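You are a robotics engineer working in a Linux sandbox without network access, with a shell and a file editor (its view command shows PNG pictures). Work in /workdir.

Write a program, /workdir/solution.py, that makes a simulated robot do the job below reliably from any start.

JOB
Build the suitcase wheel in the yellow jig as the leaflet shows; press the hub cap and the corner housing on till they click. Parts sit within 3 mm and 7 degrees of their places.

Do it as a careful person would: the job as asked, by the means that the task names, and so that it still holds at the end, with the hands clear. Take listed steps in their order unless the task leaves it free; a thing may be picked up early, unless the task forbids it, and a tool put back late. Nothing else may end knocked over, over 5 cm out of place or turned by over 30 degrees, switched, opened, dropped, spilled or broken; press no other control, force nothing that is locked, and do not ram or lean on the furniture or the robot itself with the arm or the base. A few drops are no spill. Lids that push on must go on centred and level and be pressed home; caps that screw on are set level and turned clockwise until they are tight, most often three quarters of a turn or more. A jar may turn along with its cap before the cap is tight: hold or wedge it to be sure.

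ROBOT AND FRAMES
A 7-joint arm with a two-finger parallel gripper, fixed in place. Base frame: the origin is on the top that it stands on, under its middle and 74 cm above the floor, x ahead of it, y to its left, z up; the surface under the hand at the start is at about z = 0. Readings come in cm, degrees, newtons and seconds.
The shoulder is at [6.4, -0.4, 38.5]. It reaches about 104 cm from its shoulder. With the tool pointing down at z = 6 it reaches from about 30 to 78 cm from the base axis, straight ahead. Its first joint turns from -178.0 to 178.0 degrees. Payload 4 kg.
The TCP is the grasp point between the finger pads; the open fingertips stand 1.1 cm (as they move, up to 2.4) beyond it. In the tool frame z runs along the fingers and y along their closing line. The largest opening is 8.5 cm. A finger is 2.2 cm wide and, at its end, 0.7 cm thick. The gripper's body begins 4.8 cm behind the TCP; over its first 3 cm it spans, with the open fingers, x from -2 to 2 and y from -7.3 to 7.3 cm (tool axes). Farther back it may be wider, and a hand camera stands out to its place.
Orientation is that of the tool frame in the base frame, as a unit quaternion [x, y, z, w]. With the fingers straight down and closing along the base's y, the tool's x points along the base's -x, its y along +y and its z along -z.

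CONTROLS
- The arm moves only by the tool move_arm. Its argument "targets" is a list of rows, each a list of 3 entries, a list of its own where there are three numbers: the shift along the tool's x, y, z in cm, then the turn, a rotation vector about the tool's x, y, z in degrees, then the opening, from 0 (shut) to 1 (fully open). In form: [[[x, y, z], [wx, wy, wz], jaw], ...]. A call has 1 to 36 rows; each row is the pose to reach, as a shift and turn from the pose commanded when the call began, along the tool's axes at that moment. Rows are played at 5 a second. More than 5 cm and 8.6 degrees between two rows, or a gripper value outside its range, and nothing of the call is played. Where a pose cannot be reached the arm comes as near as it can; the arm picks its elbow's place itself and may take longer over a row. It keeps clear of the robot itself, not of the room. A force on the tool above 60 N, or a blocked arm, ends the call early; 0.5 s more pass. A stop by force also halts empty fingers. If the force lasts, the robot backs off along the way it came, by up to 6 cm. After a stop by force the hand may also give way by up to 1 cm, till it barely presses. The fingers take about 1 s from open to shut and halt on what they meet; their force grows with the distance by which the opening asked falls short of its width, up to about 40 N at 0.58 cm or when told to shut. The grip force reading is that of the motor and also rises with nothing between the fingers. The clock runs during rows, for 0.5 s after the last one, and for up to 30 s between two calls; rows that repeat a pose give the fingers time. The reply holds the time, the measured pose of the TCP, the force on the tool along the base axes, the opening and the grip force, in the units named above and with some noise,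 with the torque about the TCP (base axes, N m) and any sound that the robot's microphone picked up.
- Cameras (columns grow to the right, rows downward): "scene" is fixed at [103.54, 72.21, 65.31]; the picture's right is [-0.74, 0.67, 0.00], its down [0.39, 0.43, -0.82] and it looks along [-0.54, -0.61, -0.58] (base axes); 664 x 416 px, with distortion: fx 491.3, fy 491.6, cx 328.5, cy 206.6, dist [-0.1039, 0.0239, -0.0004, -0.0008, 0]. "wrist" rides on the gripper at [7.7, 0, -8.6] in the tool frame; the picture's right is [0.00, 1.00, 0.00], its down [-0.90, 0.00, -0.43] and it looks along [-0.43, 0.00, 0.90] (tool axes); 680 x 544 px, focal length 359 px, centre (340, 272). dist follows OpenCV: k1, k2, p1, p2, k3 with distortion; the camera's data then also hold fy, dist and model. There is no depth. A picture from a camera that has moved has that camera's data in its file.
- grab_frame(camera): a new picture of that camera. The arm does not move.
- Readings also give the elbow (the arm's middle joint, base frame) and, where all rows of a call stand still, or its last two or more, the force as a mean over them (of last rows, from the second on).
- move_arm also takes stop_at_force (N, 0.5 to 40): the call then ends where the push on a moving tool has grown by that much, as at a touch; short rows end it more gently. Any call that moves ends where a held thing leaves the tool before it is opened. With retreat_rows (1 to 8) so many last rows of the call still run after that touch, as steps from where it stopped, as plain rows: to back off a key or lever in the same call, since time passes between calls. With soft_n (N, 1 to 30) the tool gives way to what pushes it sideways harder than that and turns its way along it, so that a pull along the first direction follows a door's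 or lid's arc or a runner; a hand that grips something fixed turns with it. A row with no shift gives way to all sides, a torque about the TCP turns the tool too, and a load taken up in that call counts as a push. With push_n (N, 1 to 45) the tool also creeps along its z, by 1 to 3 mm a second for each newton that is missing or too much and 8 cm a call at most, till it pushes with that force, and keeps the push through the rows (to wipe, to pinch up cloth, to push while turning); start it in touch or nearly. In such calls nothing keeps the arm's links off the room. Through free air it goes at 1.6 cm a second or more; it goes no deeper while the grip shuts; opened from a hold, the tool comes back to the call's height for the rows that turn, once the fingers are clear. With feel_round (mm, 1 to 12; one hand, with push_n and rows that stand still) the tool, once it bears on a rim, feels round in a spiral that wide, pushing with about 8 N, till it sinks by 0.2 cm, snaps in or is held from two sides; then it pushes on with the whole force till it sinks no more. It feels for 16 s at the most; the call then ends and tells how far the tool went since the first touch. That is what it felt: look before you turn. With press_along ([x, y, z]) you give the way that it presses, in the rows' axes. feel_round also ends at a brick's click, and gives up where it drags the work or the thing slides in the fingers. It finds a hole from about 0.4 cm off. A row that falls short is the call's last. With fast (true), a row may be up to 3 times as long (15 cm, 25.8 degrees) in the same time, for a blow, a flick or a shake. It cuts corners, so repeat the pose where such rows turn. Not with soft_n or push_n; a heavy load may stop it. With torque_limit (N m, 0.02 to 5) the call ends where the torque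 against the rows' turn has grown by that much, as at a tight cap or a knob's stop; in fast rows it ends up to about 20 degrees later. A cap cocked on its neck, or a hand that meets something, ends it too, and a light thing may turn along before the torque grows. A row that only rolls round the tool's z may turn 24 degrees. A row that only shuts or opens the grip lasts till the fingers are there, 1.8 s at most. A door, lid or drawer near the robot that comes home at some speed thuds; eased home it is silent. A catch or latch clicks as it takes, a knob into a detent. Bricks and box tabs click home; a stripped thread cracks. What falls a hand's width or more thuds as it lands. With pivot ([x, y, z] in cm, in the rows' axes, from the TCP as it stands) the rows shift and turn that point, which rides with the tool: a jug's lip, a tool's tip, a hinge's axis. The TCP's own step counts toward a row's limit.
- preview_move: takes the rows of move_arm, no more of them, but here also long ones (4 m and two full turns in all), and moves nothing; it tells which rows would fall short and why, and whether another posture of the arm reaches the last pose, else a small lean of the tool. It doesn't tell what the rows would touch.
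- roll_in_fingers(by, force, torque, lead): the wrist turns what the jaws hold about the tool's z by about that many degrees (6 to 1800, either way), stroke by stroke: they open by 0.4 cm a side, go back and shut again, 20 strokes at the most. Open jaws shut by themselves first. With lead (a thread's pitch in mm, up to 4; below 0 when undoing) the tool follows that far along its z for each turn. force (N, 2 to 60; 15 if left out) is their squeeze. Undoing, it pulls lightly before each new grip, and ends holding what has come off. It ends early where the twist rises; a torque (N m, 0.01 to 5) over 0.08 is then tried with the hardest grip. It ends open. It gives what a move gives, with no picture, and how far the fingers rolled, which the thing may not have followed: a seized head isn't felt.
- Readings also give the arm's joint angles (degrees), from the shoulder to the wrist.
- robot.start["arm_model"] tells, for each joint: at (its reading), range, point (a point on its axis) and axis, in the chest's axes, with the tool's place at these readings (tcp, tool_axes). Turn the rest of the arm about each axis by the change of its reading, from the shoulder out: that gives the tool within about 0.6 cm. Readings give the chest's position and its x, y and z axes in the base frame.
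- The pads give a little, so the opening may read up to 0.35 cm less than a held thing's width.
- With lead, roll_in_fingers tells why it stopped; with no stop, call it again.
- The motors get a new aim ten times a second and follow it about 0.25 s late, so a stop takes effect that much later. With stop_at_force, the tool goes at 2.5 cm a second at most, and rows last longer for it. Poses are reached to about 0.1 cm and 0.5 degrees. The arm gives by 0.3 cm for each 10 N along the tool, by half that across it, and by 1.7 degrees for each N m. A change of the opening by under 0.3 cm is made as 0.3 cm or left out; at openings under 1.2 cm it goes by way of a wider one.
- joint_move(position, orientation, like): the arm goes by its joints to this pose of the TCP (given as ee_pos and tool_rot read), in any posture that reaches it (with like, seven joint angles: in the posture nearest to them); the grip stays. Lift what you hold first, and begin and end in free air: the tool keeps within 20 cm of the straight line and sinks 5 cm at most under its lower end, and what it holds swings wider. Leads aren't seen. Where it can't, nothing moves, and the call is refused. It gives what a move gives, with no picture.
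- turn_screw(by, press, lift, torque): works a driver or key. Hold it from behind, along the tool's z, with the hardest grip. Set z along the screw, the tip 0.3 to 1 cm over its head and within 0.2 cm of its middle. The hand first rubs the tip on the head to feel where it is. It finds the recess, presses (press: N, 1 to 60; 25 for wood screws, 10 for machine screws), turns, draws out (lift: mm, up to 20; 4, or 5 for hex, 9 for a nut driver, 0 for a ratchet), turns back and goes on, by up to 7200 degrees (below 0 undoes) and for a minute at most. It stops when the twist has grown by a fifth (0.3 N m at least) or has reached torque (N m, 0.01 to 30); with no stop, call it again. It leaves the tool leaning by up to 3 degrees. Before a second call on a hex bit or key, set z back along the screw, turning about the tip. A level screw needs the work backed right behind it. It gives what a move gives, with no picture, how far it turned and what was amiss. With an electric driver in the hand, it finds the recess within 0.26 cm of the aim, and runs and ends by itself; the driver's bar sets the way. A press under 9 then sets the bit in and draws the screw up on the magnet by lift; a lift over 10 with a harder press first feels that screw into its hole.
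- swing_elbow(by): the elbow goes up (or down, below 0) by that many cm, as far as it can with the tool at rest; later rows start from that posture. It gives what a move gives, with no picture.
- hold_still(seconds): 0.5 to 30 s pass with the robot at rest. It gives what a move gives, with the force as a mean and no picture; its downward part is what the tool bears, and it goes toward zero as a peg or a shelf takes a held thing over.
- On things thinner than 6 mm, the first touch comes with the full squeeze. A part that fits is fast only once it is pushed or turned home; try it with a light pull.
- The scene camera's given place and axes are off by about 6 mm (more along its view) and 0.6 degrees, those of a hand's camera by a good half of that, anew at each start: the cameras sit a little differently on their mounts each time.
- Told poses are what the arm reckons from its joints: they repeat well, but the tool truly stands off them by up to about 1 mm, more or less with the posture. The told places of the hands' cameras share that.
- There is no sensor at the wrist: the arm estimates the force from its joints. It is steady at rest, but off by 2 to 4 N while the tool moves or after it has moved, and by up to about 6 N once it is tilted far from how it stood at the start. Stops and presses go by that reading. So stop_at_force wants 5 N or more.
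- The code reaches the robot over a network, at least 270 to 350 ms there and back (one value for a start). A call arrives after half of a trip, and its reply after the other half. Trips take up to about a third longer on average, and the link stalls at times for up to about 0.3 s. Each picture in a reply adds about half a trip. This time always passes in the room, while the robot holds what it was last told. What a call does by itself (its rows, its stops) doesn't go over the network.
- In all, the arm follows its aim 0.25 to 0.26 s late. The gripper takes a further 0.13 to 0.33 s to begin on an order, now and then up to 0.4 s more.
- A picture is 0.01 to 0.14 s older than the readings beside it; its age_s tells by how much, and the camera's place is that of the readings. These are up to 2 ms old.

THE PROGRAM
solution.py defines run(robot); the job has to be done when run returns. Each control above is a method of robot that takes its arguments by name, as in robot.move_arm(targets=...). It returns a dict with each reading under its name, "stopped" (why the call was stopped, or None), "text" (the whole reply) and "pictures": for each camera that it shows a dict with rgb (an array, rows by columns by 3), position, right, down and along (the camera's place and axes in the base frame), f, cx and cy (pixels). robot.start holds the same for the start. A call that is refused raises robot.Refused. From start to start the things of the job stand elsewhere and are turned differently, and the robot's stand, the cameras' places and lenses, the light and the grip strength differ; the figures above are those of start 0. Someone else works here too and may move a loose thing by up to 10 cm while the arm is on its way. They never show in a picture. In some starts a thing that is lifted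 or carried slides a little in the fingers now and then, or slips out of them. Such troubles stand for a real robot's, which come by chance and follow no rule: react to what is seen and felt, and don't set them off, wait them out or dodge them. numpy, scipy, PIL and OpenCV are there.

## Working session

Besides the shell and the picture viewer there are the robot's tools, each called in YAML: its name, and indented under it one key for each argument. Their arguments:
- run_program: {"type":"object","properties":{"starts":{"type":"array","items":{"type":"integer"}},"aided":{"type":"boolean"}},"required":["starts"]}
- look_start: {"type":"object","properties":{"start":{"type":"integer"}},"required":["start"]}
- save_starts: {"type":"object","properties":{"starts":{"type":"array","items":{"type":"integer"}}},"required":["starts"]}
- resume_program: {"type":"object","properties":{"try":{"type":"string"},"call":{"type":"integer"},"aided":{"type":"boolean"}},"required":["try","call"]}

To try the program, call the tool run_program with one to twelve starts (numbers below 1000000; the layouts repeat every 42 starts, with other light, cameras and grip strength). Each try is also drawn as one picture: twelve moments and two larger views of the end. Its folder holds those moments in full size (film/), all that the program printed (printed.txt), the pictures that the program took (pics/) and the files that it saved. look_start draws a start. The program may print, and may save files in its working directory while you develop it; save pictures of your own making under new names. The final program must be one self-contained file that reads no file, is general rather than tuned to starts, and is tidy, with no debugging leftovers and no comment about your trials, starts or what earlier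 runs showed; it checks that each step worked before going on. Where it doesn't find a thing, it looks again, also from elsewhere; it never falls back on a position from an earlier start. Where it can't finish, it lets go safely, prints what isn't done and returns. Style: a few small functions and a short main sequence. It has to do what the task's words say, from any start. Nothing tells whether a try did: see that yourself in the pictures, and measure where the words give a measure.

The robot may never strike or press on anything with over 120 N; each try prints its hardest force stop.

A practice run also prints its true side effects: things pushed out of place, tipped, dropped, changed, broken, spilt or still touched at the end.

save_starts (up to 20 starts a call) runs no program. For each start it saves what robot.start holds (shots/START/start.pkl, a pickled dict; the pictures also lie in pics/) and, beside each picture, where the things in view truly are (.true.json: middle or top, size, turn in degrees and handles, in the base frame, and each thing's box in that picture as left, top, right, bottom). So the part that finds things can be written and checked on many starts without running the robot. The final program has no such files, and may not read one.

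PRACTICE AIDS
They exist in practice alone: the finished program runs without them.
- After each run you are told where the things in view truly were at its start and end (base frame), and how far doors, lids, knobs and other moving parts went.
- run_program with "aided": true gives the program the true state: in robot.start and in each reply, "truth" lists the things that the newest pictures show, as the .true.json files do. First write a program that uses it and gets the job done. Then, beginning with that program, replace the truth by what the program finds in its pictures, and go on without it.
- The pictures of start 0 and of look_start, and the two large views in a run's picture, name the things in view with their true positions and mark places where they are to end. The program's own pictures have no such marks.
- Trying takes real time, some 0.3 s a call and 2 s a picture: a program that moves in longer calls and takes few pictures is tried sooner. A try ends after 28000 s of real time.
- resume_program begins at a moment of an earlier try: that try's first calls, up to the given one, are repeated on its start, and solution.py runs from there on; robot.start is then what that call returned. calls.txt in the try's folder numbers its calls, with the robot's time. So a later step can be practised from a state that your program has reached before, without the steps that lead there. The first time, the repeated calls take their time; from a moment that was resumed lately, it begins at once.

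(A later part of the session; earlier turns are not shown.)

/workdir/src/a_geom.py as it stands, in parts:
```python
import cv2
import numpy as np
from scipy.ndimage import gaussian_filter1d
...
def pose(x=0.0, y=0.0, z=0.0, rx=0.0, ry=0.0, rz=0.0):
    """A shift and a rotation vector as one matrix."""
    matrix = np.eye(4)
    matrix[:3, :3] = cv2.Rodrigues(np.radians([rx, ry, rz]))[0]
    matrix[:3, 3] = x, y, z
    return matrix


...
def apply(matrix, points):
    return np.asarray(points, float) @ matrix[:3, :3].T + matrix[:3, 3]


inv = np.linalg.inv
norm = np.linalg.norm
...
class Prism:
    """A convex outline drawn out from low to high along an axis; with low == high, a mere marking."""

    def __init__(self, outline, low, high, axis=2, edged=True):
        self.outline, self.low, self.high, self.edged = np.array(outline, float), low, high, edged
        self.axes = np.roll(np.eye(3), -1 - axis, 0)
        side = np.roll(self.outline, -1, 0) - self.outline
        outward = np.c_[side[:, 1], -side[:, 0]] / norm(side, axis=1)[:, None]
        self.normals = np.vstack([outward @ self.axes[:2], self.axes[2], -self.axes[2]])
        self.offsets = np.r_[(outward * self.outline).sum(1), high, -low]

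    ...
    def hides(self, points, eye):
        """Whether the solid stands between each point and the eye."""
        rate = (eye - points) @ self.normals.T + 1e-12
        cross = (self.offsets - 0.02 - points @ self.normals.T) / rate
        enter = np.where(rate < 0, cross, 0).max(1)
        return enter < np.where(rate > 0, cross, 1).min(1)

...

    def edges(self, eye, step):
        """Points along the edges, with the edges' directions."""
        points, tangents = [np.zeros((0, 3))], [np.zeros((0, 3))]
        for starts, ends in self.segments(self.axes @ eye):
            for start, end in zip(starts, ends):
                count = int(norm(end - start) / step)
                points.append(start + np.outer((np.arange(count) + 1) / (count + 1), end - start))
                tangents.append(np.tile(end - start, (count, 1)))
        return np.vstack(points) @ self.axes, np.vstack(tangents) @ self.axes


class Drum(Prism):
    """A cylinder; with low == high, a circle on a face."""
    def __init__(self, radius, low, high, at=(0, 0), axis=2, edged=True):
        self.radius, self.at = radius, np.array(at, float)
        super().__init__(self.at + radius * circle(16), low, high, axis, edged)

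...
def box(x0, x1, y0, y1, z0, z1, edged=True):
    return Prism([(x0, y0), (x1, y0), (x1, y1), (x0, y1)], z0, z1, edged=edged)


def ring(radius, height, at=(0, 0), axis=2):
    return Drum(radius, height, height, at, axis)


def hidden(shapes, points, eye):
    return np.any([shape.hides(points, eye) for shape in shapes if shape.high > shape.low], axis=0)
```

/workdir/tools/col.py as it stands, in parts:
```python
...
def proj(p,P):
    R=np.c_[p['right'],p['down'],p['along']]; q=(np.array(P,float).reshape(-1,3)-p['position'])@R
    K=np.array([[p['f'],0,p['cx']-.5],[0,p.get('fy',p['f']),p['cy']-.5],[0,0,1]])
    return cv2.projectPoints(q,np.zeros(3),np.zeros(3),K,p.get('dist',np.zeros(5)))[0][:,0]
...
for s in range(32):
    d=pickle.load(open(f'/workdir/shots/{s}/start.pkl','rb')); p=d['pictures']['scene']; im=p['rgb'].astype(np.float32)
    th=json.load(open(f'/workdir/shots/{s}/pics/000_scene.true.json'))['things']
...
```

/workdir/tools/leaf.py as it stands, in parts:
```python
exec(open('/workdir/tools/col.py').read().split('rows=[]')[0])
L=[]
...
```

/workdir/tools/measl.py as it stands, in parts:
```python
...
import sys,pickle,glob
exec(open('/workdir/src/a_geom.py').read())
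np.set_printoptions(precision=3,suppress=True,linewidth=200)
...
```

View /workdir/view/a.png

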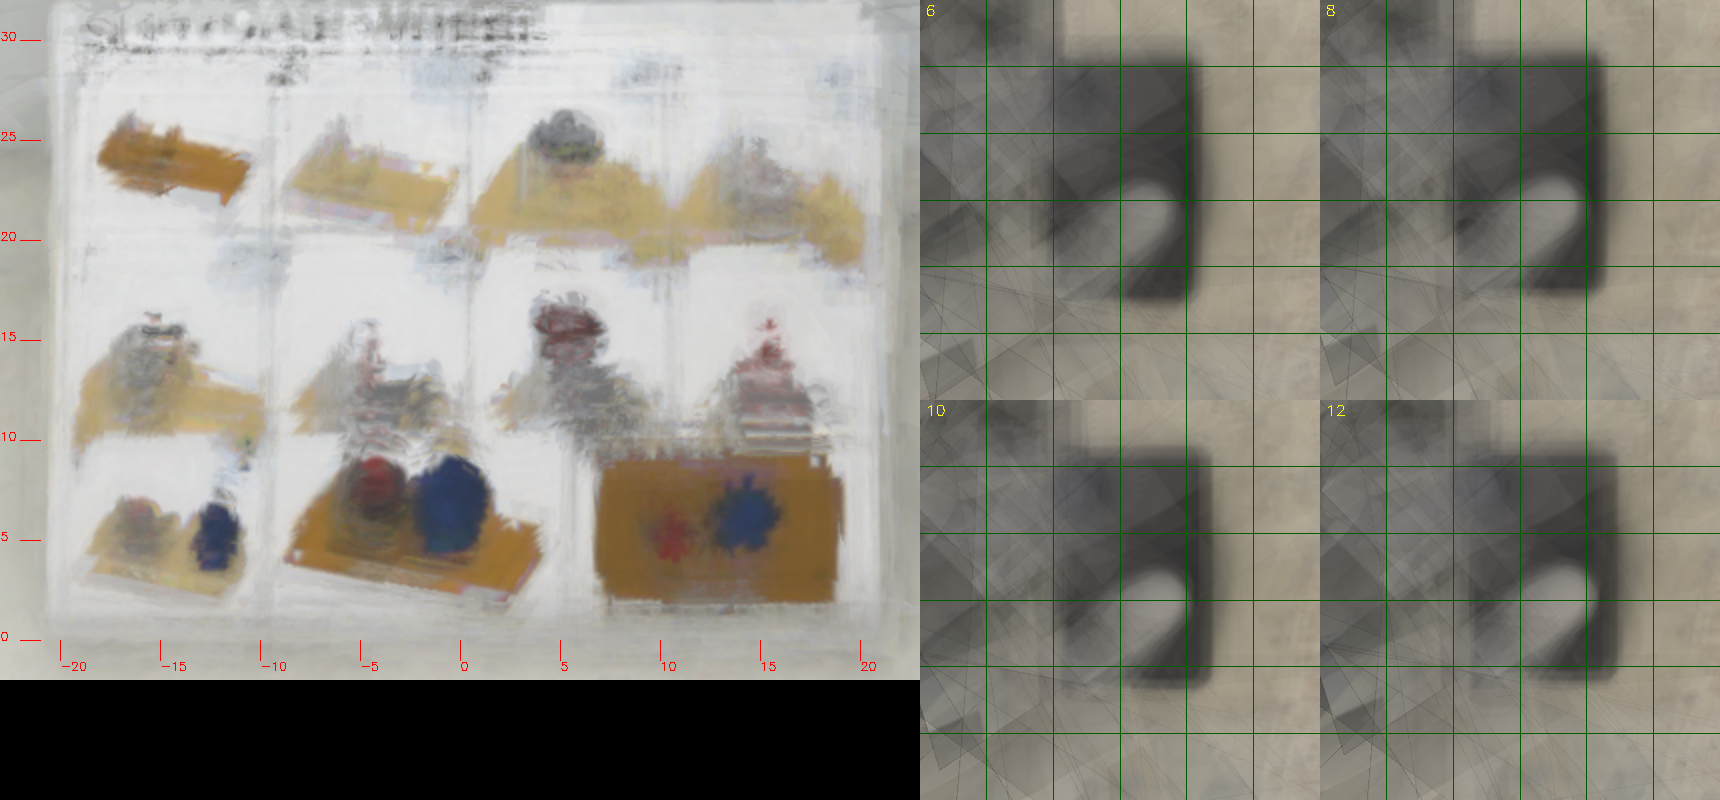

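```bash
cd /workdir; cat > /tmp/t.py <<'E'
exec(open('/workdir/tools/col.py').read().split('rows=[]')[0])
def ray(p,u,v):
    K=np.array([[p['f'],0,p['cx']-.5],[0,p.get('fy',p['f']),p['cy']-.5],[0,0,1]])
    x,y=cv2.undistortPoints(np.array([[[u,v]]],float),K,p.get('dist',np.zeros(5)))[0,0]; d=p['right']*x+p['down']*y+p['along']; return p['position']+p['along']*(-.44 if 'dist' not in p else 0),d/norm(d)
def tri(R):
    A=sum(np.eye(3)-np.outer(d,d) for o,d in R); b=sum((np.eye(3)-np.outer(d,d))@o for o,d in R); return np.linalg.solve(A,b)
S=lambda s,u,v:ray(pickle.load(open(f'/workdir/shots/{s}/start.pkl','rb'))['pictures']['scene'],u,v)
print('y-',tri([S(5,576,231),S(14,606,241),S(12,586,185),S(13,329,12),S(9,413,68),S(17,451,328)if 0 else S(8,457,11)]))
print('y+',tri([S(5,487,361),S(14,487,366),S(12,522,301),S(13,432,75),S(8,497,143),S(11,150,204),S(17,451,328)]))
P=lambda k:pickle.load(open(f'/workdir/runs/004_start1/x_leaf{k}.pkl','rb'))['pic']
W=lambda k,u,v:ray(P(k),679-u,543-v)
T=inv(pose(47.8,-10.2,0,rz=179))
pts=dict(tl=tri([W(1,162,159),W(2,2,158)]),p2=tri([W(1,343,212),W(2,181,212),W(6,346,32),W(5,179,32)]),bl=tri([W(6,169,476),W(5,7,477)]),fa=tri([W(5,450,360),W(4,285,360),W(2,443,512),W(3,288,513)]),br=tri([W(4,517,484),W(5,679,484)]))
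for k,v in pts.items(): print(k,apply(T,v))
d=apply(T,pts['p2'])-apply(T,pts['fa']); lean=np.degrees(np.arctan2(d[1],d[2])); print(lean)
y0=apply(T,pts['fa'])[1]-apply(T,pts['fa'])[2]*np.tan(np.radians(lean)); print(y0)
u,v=np.meshgrid(np.arange(-23,23,.05),np.arange(33,-2,-.05)); p=P(0)
Q=np.c_[u.ravel(),y0+v.ravel()*np.sin(np.radians(lean)),v.ravel()*np.cos(np.radians(lean))]
uv=proj(p,apply(inv(T),Q)).reshape(*u.shape,2).astype(np.float32); a=cv2.remap(p['rgb'],uv[...,0],uv[...,1],1)[...,::-1].copy()
for x in range(-20,21,5): cv2.putText(a,str(x),((x+23)*20,690),0,.4,(0,0,255)); cv2.line(a,((x+23)*20,0),((x+23)*20,680),(0,0,255))
for y in range(0,31,5): cv2.putText(a,str(y),(0,(33-y)*20),0,.4,(0,0,255)); cv2.line(a,(20,(33-y)*20),(920,(33-y)*20),(0,0,255))
cv2.imwrite('/workdir/view/a.png',a)
E
python3 /tmp/t.py
```

```text
y- [ 11.47 -13.59   8.98]
y+ [12.63 21.47  9.51]
tl [-21.37   6.08  26.15]
p2 [-9.9   4.09 23.67]
bl [-20.52 -10.11   1.09]
fa [ 6.65 -5.76  7.34]
br [21.02 -9.67  0.87]
31.077527645512447
-10.181484009345816
```

View /workdir/view/a.png

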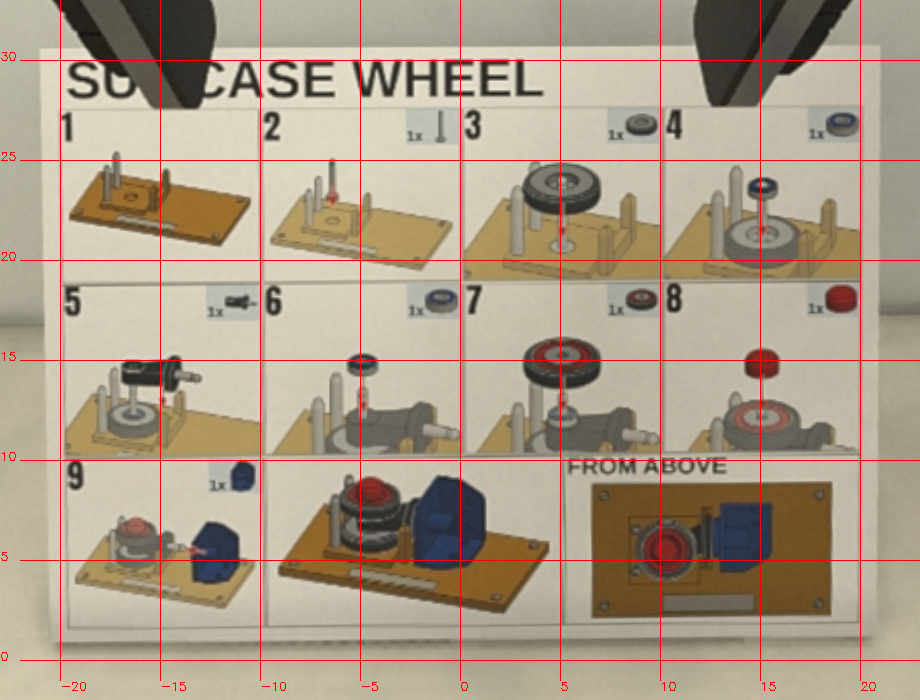

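```bash
cd /workdir
cat > src/b_models.py <<'E'


# ---------------------------------------------------------------- what the things look like

PLATE_TOP = 0.8
JIG = [box(-6, 13.5, -5.5, 5.5, 0.06, PLATE_TOP), box(-2.99, 2.68, -2.79, 2.79, PLATE_TOP, 1.42), ring(0.85, 1.42),
       box(-0.27, 7.27, -5.11, -3.69, 0.82, 0.82), box(3, 3.68, -0.77, 2.77, PLATE_TOP, 1.9),
       box(3, 3.68, -1.55, -0.77, PLATE_TOP, 3.75), box(3, 3.68, 2.77, 3.55, PLATE_TOP, 3.75),
       *[ring(0.37, 0.92, (x, y)) for x in (-5, 12.5) for y in (-4.5, 4.5)],
       *[Drum(0.39, 1.42, 5.62, (-2.44, y)) for y in (-1.7, 1.7)],
       *[ring(0.2, 6.22, (-2.44, y)) for y in (-1.7, 1.7)]]
TYRE = Drum(2.48, 0.27, 1.03)
HOUSING_SIDE = [(1, -2.78), (2.61, -2.78), (4.6, -1.65), (4.78, -1.14), (4.78, 2.78), (1, 2.78)]
BOARD = [box(-8.3, 6.7, -3.5, 3.5, 0, 0.8), box(-0.7, 2.1, -1.3, 1.5, 0.8, 1.7), Drum(0.25, 1.7, 2.5)]
ROBOT_BASE = [box(-14, 13, -14, 22, 4, 9.8)]
LEAFLET = [box(-21, 21, 0, 0.5, height, height + 2) for height in range(0, 30, 2)]
LEAFLET_LEAN = 28
LEAFLET_PRINT = {
    (0.62, 0.42, 0.2): [(-18, 22.3), (-15.5, 21.3), (-12, 21.8), (-7.5, 4.3), (-1, 3.1), (2.5, 3.1), (3, 4.6),
                        (7.5, 2.5), (7.5, 5), (7.5, 7.3), (17.5, 2.5), (17.5, 5), (17.5, 7.3), (11, 7.6)],
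    (0.2, 0.28, 0.45): [(-12, 4.3), (-1.3, 5.5), (0.3, 7), (14.3, 4.7), (14.3, 6.3)],
    (1.0, 1.0, 1.05): [(5.4, 2.5), (5.4, 5), (5.4, 7.3), (19.5, 2.5), (19.5, 7), (8, 0.6), (17, 0.6), (-9.3, 6.8),
                       (3, 7.3), (-15, 19), (-12, 25), (-7, 2.1), (-7.5, 7.3), (-18, 14), (-18, 25.5)],
}


@dataclass(eq=False)
class Part:
    """A part in its own frame, whose z is up when it is mounted; the jig's origin lies under its pocket."""
    name: str
    shapes: list
    seat: tuple                     # its origin in the jig when mounted
    bottom: float                   # its lowest z
    width: float                    # between the pads
    band: tuple                     # the heights that the pads cover
    colour: str                     # the colour that gives it away
    size: tuple                     # how long that patch of colour may be
    grip: tuple = (0, 0, 0)         # x, y and turn of the place to take it
    round: bool = True


PIN = Part("axle pin", [Drum(0.8, 0, 0.21), Drum(0.295, 0.21, 5.12), ring(0.16, 5.42)],
           (0, 0, 1.2), 0, 0.6, (2.9, 5.4), "steel", (1, 12))
GREY_WHEEL = Part("lower wheel", [TYRE, ring(2.0, 1.3), ring(0.99, 1.3)],
                  (0, 0, 1.42), 0, 5, (0.25, 1.1), "black", (4.2, 6.8))
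RED_WHEEL = Part("upper wheel", [TYRE, *[ring(radius, 1.3) for radius in (2.0, 1.83, 1.21, 0.32)]],
                 (0, 0, 4.5), 0, 5, (0.25, 1.1), "red", (3, 4.8))
BEARING = [Drum(0.93, 0, 0.6), *[ring(radius, 0.6) for radius in (0.785, 0.487, 0.305)]]
LOWER_BEARING = Part("lower bearing", BEARING, (0, 0, 2.2), 0, 1.9, (0.15, 0.6), "blue", (0.9, 2.5))
UPPER_BEARING = Part("upper bearing", BEARING, (0, 0, 4.4), 0, 1.9, (0.15, 0.6), "blue", (0.9, 2.5))
CAP = Part("hub cap", [Drum(1.085, 0, 0.87), ring(0.95, 1.1)], (0, 0, 5.8), 0, 2.2, (0.2, 0.9), "red", (1.6, 3.2))
FORK = Part("wheel fork",
            [Drum(1.06, -0.79, 0.79), ring(0.3, 0.79), Prism([(0.3, -0.98), (3, -0.3), (3, 2.12), (0.3, 0.76)], -0.72, 0.72),
             Drum(1.66, 3.19, 3.81, (1, 0), 0), ring(1.51, 3, (1, 0), 0), Drum(0.39, 3.81, 5.75, (1, 0), 0),
             ring(0.19, 6.19, (1, 0), 0)],
            (0, 0, 3.6), -1.7, 2.15, (-0.5, 0.8), "black", (4.2, 7.5), grip=(0.7, 0.25, 20), round=False)
HOUSING = Part("corner housing",
               [Drum(1.6, 0, 0.6, axis=0), ring(0.44, 0, axis=0), box(0.6, 0.99, -2.78, 2.78, -2.78, 2.78),
                Drum(0.845, 0.99, 2.99, axis=0), ring(0.44, 2.99, axis=0), Prism(HOUSING_SIDE, -2.78, -2.42),
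                Prism([(-y, x) for x, y in HOUSING_SIDE], 2.42, 2.78, 1)],
               (3.8, 1, 3.6), -2.8, 5.6, (-0.8, 2.8), "blue", (4.5, 13), grip=(1.4, 0, 0), round=False)
STEPS = [PIN, GREY_WHEEL, LOWER_BEARING, FORK, UPPER_BEARING, RED_WHEEL, CAP, HOUSING]

CAMERA_IN_TOOL = pose(7.7, 0, -8.6, ry=-25.48) @ pose(rz=90)
FULL_GAP = 8.5


def fingertip(gap):
    """How far the fingertips stand beyond the TCP at this opening."""
    return np.sqrt(5.749 ** 2 - (gap / 2 - 0.57) ** 2) - 3.27


def pads(gap):
    tip = fingertip(gap)
    return [box(-1.1, 1.1, y, y + 0.665, tip - 3.75, tip) for y in (gap / 2 + 0.01, -gap / 2 - 0.675)]


def fingers(gap):
    """The pads, fingers and links with a little to spare, and the gripper's body."""
    tip, inner = fingertip(gap), gap / 2
    links = [(min(inner, 2.5), -8), (7.3, -8), (inner + 3.2, tip - 4.6), (inner + 2, tip - 3.75), (inner, tip - 3.75)]
    return [box(-1.15, 1.15, inner - 0.05, inner + 0.75, tip - 3.8, tip + 0.03),
            box(-1.15, 1.15, -inner - 0.75, -inner + 0.05, tip - 3.8, tip + 0.03),
            box(-0.85, 0.85, inner, inner + 1.6, tip - 3.8, tip - 0.5),
            box(-0.85, 0.85, -inner - 1.6, -inner, tip - 3.8, tip - 0.5),
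            Prism(links, -2, 2, 0), Prism([(-y, z) for y, z in links[::-1]], -2, 2, 0),
            box(-3, 3, -4.3, 4.3, -9, -6.2)]


WRIST = [box(3, 10.3, -2.7, 2.7, -13, -7), Drum(4.8, -17, -7.5), Drum(9, -31, -17)]
E
cat > src/c_vision.py <<'E'


# ---------------------------------------------------------------- pictures


class Picture:
    """One picture without distortion, its colours given as multiples of the table's."""

    def __init__(self, data, table=None, mount=np.eye(4)):
        self.focal = np.array([data["f"], data.get("fy", data["f"])])
        self.centre = np.array([data["cx"], data["cy"]]) - 0.5
        rgb = data["rgb"]
        if "dist" in data:
            lens = np.vstack([np.c_[np.diag(self.focal), self.centre], [0, 0, 1]])
            rgb = cv2.undistort(rgb, lens, np.asarray(data["dist"], float))
        self.table = table_colour(rgb) if table is None else table
        self.tones = (rgb / self.table).astype(np.float32)
        self.told = np.eye(4)
        self.told[:3, :3] = Rotation.from_matrix(np.c_[data["right"], data["down"], data["along"]]).as_matrix()
        self.told[:3, 3] = data["position"]
        self.tool = self.told @ inv(CAMERA_IN_TOOL)
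        self.camera = self.told @ mount
        self.screens = []

    def project(self, points):
        """Pixels of points given in the camera's frame."""
        return points[..., :2] / np.maximum(points[..., 2:], 0.1) * self.focal + self.centre

    def pixels(self, points):
        return self.project(apply(inv(self.camera), points))

    def shows(self, pixels, margin=3):
        return ((pixels > margin) & (pixels < np.array(self.tones.shape[1::-1]) - 1 - margin)).all(-1)

    def onto(self, pixels, height):
        """Where the rays through these pixels meet a level plane."""
        rays = np.c_[(pixels - self.centre) / self.focal, np.ones(len(pixels))] @ self.camera[:3, :3].T
        eye = self.camera[:3, 3]
        return (eye + rays * ((height - eye[2]) / np.minimum(rays[:, 2:], -0.05)))[:, :2]

    def cover(self, things, margin):
        """A mask of the pixels that these (shapes, place) pairs take up."""
        mask = np.zeros(self.tones.shape[:2], np.uint8)
        for shapes, place in things:
            for shape in shapes:
                points = apply(inv(self.camera) @ place, shape.skeleton())
                if (points[:, 2] > 0.5).any():
                    pixels = np.clip(self.project(points[points[:, 2] > 0.5]), -9000, 9000)
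                    cv2.fillConvexPoly(mask, cv2.convexHull(pixels.astype(np.int32)), 1)
        return cv2.dilate(mask, np.ones((2 * margin + 1,) * 2, np.uint8)) > 0

    @cached_property
    def slopes(self):
        """The products of the colour gradients, from which the contrast across any direction follows."""
        smooth = cv2.GaussianBlur(self.tones, (0, 0), 0.8)
        du, dv = (cv2.Sobel(smooth, -1, *order, scale=1 / 8) for order in ((1, 0), (0, 1)))
        return np.dstack([(du * du).sum(2), (du * dv).sum(2), (dv * dv).sum(2)])


def table_colour(rgb):
    """The table is the large, pale, warm surface."""
    pixels = rgb[::4, ::4].reshape(-1, 3).astype(float)
    pale = pixels[(pixels.min(1) > 0.62 * pixels.max(1)) & (pixels.sum(1) > 0.75 * np.percentile(pixels.sum(1), 90))]
    return np.median(pale if len(pale) else pixels, 0) + 1e-3


def sample(image, pixels, how=cv2.INTER_LINEAR):
    pixels = pixels.astype(np.float32)
    return cv2.remap(image, pixels[..., 0], pixels[..., 1], how, borderMode=cv2.BORDER_REPLICATE)


def patches(picture, colour, within=True):
    """The pixels of each connected patch of a colour."""
    red, green, blue = cv2.GaussianBlur(picture.tones, (0, 0), 0.8).transpose(2, 0, 1)
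    masks = {"yellow": (blue < 0.58 * red) & (green > 0.7 * red) & (red > 0.4),
             "brown": (blue < 0.75 * red) & (green > 0.68 * red) & (red > 0.3),
             "red": (green < 0.68 * red) & (blue > 0.8 * green) & (red > 0.35),
             "blue": blue - red > 0.1,
             "black": (np.maximum(red, blue) < 0.5) & (abs(red - blue) < 0.1),
             "steel": picture.slopes[..., 0] + picture.slopes[..., 2] > 0.03 ** 2}
    mask = cv2.morphologyEx((masks[colour] & within).astype(np.uint8), cv2.MORPH_CLOSE, np.ones((3, 3), np.uint8))
    outlines, _ = cv2.findContours(mask, cv2.RETR_LIST, cv2.CHAIN_APPROX_NONE)
    return [outline[:, 0] for outline in outlines if cv2.contourArea(outline, oriented=True) < -12]


def footprint(picture, outline, height):
    """Centre, length, breadth and direction of a patch that lies at this height."""
    centre, (length, breadth), angle = cv2.minAreaRect(picture.onto(outline, height).astype(np.float32))
    return np.array(centre), max(length, breadth), min(length, breadth), angle + 90 * (length < breadth)


# ---------------------------------------------------------------- fitting shapes to the edges in pictures


def visible_edges(picture, shapes, view, spacing=3):
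    """Edge points of shapes that stand at view in the camera's frame, with their pixels and normals in the picture."""
    eye = inv(view)[:3, 3]
    step = spacing * norm(eye) / picture.focal[0]
    points, tangents = map(np.vstack, zip(*(shape.edges(eye, step) for shape in shapes)))
    seen = apply(view, points)
    pixels = picture.project(seen)
    keep = picture.shows(pixels) & (seen[:, 2] > 1) & ~hidden(shapes, points, eye)
    for others, place in picture.screens:
        if others is not shapes or not np.allclose(inv(picture.camera) @ place, view, atol=1.2):
            back = inv(place) @ picture.camera
            keep[keep] = ~hidden(others, apply(back, seen[keep]), back[:3, 3])
    along = picture.project(apply(view, points + 1e-3 * tangents))[keep] - pixels[keep]
    return points[keep], pixels[keep], along[:, ::-1] * (-1, 1) / (norm(along, axis=1)[:, None] + 1e-12)


def nearest_edges(picture, pixels, normals, reach):
    """How far along its normal each pixel has an edge, and how far that edge can be trusted."""
    if not len(pixels):
        return np.zeros(0), np.zeros(0)
    steps = np.arange(-reach - 3, reach + 3.01, 0.5)
    lines = pixels[:, None] + steps[:, None] * normals[:, None]
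    sideways = normals[:, None, ::-1] * (-1, 1)
    profiles = sum(sample(picture.tones, lines + k * sideways, cv2.INTER_CUBIC) for k in (-1, 0, 1)) / 3
    contrast = 2 * norm(gaussian_filter1d(profiles, 1.4, axis=1, order=1), axis=2)
    before, here, after, steps = contrast[:, :-2], contrast[:, 1:-1], contrast[:, 2:], steps[1:-1]
    merit = (here > before) * (here >= after) * (abs(steps) <= reach) * np.sqrt(here) * np.exp(-(steps / reach) ** 2)
    best = np.arange(len(pixels)), merit.argmax(1)
    between = (after - before)[best] / np.maximum((2 * here - before - after)[best], 1e-9) / 4
    offsets = steps[best[1]] + np.clip(between, -0.3, 0.3)
    trust = (merit[best] > 0) * np.clip((here[best] - 0.015) / 0.045, 0, 1) / (1 + (offsets / (0.3 * reach)) ** 2)
    return offsets, trust


def fit(sightings, spread, reaches=(4, 3, 2, 2)):
    """Solve for unknowns of the given spread; each sighting is (picture, shapes, unknowns -> pose in the camera).

    Returns the unknowns and the share of the edges that the pictures bear out."""
    spread = np.asarray(spread, float)
    scaled = np.zeros(len(spread))
    for reach in reaches:
        stiffness, pull, trusts = np.eye(len(spread)), -scaled, [np.zeros(5)]
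        for picture, shapes, view in sightings:
            points, pixels, normals = visible_edges(picture, shapes, view(scaled * spread))
            offsets, trust = nearest_edges(picture, pixels, normals, reach)
            nudged = [picture.project(apply(view((scaled + 1e-3 * unit) * spread), points)) for unit in np.eye(len(spread))]
            rates = ((np.array(nudged) - pixels) * normals).sum(2) / 1e-3
            stiffness, pull = stiffness + (rates * trust) @ rates.T, pull + rates @ (trust * offsets)
            trusts.append(trust)
        scaled = scaled + np.linalg.solve(stiffness, pull)
    return scaled * spread, np.concatenate(trusts).mean()


def refine(picture, shapes, guess, spread, pivot=np.eye(4), reaches=(3, 2, 2, 2)):
    """The pose near guess that fits best, and how well; spread counts in the frame pivot of the shapes."""
    start, back = guess @ pivot, inv(pivot)
    change, match = fit([(picture, shapes, lambda x: inv(picture.camera) @ start @ pose(*x) @ back)], spread, reaches)
    return start @ pose(*change) @ back, match


def search(picture, shapes, guesses, radius):
    """The best of these poses, each shifted across the line of sight by up to radius."""
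    best = -1, guesses[0]
    for guess in guesses:
        view = inv(picture.camera) @ guess
        _, pixels, normals = visible_edges(picture, shapes, view, spacing=5)
        if len(pixels) < 8:
            continue
        per_pixel = view[2, 3] / picture.focal[0]
        span = np.arange(-radius / per_pixel, radius / per_pixel + 0.1, 1.5)
        shifts = np.dstack(np.meshgrid(span, span)).reshape(-1, 2)
        uu, uv, vv = sample(picture.slopes, pixels + shifts[:, None], cv2.INTER_NEAREST).transpose(2, 0, 1)
        nu, nv = normals.T
        across, along = uu * nu * nu + 2 * uv * nu * nv + vv * nv * nv, uu + vv
        scores = (np.tanh(np.sqrt(abs(across)) / 0.08) * (across / (along + 1e-4)) ** 2).sum(1) / (len(pixels) + 8)
        if scores.max() > best[0]:
            best = scores.max(), picture.camera @ pose(*shifts[scores.argmax()] * per_pixel) @ view
    return best[1]


def at_height(picture, place, height):
    """The pose moved along the line of sight to this height."""
    moved = place.copy()
    moved[:3, 3] = *picture.onto(picture.pixels(place[None, :3, 3]), height)[0], height
    return moved
E
python3 - <<'E'
import re
s=open('/workdir/src/a_geom.py').read()
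s=s.replace('''import cv2
import numpy''','''"""Builds the suitcase wheel in its jig: pin, wheel, bearing, fork, bearing, wheel, hub cap, corner housing.

Parts are found by colour, and measured on the table, in the hand and in the jig by fitting their shapes to the
edges in the hand camera's pictures. Lengths are in cm, angles in degrees, forces in N.
"""
from dataclasses import dataclass
from functools import cached_property

import cv2
import numpy''')
s=s.replace(', edged=True','').replace('self.high, self.edged = np.array(outline, float), low, high, edged','self.high = np.array(outline, float), low, high').replace(', axis, edged)',', axis)').replace(', edged=edged','')
s=s.replace('''    def edges(self, eye, step):
        """Points along''','''    def skeleton(self):
        """The corners, and points all along the edges."""
        corners = [np.c_[self.outline, [height] * len(self.outline)] @ self.axes for height in (self.low, self.high)]
        return np.vstack(corners + [self.edges(np.full(3, 99.0), 0.4)[0]])

    def edges(self, eye, step):
        """Points along''')
s=s.replace('''    return np.any([shape.hides(points, eye) for shape in shapes if shape.high > shape.low], axis=0)''','''    return np.any([shape.hides(points, eye) for shape in shapes], axis=0)''')
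s=s.replace('''        """Whether the solid stands between each point and the eye."""
''','''        """Whether the solid stands between each point and the eye."""
        if self.high == self.low:
            return np.zeros(len(points), bool)
''')
open('/workdir/src/a_geom.py','w').write(s)
E
cp /dev/null /dev/null
```

```text
cp: '/dev/null' and '/dev/null' are the same file
```

```bash
cd /workdir; ls; cat src/a_geom.py
```

```text
lib0.py
pics
runs
shots
solution.py
src
start0
tools
view
"""Builds the suitcase wheel in its jig: pin, wheel, bearing, fork, bearing, wheel, hub cap, corner housing.

Parts are found by colour, and measured on the table, in the hand and in the jig by fitting their shapes to the
edges in the hand camera's pictures. Lengths are in cm, angles in degrees, forces in N.
"""
from dataclasses import dataclass
from functools import cached_property

import cv2
import numpy as np
from scipy.ndimage import gaussian_filter1d
from scipy.spatial.transform import Rotation

# ---------------------------------------------------------------- poses (4 x 4, cm and degrees)


def pose(x=0.0, y=0.0, z=0.0, rx=0.0, ry=0.0, rz=0.0):
    """A shift and a rotation vector as one matrix."""
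    matrix = np.eye(4)
    matrix[:3, :3] = cv2.Rodrigues(np.radians([rx, ry, rz]))[0]
    matrix[:3, 3] = x, y, z
    return matrix


def coordinates(matrix):
    """The six arguments of pose() that give this matrix."""
    return np.r_[matrix[:3, 3], Rotation.from_matrix(matrix[:3, :3]).as_rotvec(degrees=True)]


def apply(matrix, points):
    return np.asarray(points, float) @ matrix[:3, :3].T + matrix[:3, 3]


inv = np.linalg.inv
norm = np.linalg.norm


def yaw_of(matrix):
    return np.degrees(np.arctan2(matrix[1, 0], matrix[0, 0]))


def lean_of(matrix):
    """How far the z axis is from pointing straight up."""
    return np.degrees(np.arccos(np.clip(matrix[2, 2], -1, 1)))


def wrap(angle):
    return (angle + 180) % 360 - 180


# ---------------------------------------------------------------- shapes


class Prism:
    """A convex outline drawn out from low to high along an axis; with low == high, a mere marking."""

    def __init__(self, outline, low, high, axis=2):
        self.outline, self.low, self.high = np.array(outline, float), low, high
        self.axes = np.roll(np.eye(3), -1 - axis, 0)
        side = np.roll(self.outline, -1, 0) - self.outline
        outward = np.c_[side[:, 1], -side[:, 0]] / norm(side, axis=1)[:, None]
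        self.normals = np.vstack([outward @ self.axes[:2], self.axes[2], -self.axes[2]])
        self.offsets = np.r_[(outward * self.outline).sum(1), high, -low]

    def distance(self, points):
        return (points @ self.normals.T - self.offsets).max(-1)

    def hides(self, points, eye):
        """Whether the solid stands between each point and the eye."""
        if self.high == self.low:
            return np.zeros(len(points), bool)
        rate = (eye - points) @ self.normals.T + 1e-12
        cross = (self.offsets - 0.02 - points @ self.normals.T) / rate
        enter = np.where(rate < 0, cross, 0).max(1)
        return enter < np.where(rate > 0, cross, 1).min(1)

    def segments(self, eye):
        low, high = (np.c_[self.outline, np.full(len(self.outline), h)] for h in (self.low, self.high))
        rims = [(high, np.roll(high, -1, 0))]
        return rims + [(low, np.roll(low, -1, 0)), (low, high)] if self.high > self.low else rims

    def skeleton(self):
        """The corners, and points all along the edges."""
        corners = [np.c_[self.outline, [height] * len(self.outline)] @ self.axes for height in (self.low, self.high)]
        return np.vstack(corners + [self.edges(np.full(3, 99.0), 0.4)[0]])

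    def edges(self, eye, step):
        """Points along the edges, with the edges' directions."""
        points, tangents = [np.zeros((0, 3))], [np.zeros((0, 3))]
        for starts, ends in self.segments(self.axes @ eye):
            for start, end in zip(starts, ends):
                count = int(norm(end - start) / step)
                points.append(start + np.outer((np.arange(count) + 1) / (count + 1), end - start))
                tangents.append(np.tile(end - start, (count, 1)))
        return np.vstack(points) @ self.axes, np.vstack(tangents) @ self.axes


class Drum(Prism):
    """A cylinder; with low == high, a circle on a face."""

    def __init__(self, radius, low, high, at=(0, 0), axis=2):
        self.radius, self.at = radius, np.array(at, float)
        super().__init__(self.at + radius * circle(16), low, high, axis)

    def segments(self, eye):
        toward = eye[:2] - self.at
        spread = np.arccos(min(1, self.radius / norm(toward)))
        angles = np.arctan2(toward[1], toward[0]) + np.array([-spread, spread])
        flanks = self.at + self.radius * np.c_[np.cos(angles), np.sin(angles)]
        return [(np.c_[flanks, [self.low] * 2], np.c_[flanks, [self.high] * 2])]

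    def edges(self, eye, step):
        points, tangents = super().edges(eye, step)
        spokes = circle(max(12, int(6.3 * self.radius / step)))
        for height in {self.low, self.high}:
            points = np.vstack([points, np.c_[self.at + self.radius * spokes, [height] * len(spokes)] @ self.axes])
            tangents = np.vstack([tangents, np.c_[-spokes[:, 1], spokes[:, 0], [0] * len(spokes)] @ self.axes])
        return points, tangents


def circle(count):
    angles = np.arange(count) * 2 * np.pi / count
    return np.c_[np.cos(angles), np.sin(angles)]


def box(x0, x1, y0, y1, z0, z1):
    return Prism([(x0, y0), (x1, y0), (x1, y1), (x0, y1)], z0, z1)


def ring(radius, height, at=(0, 0), axis=2):
    return Drum(radius, height, height, at, axis)


def hidden(shapes, points, eye):
    return np.any([shape.hides(points, eye) for shape in shapes], axis=0)
```

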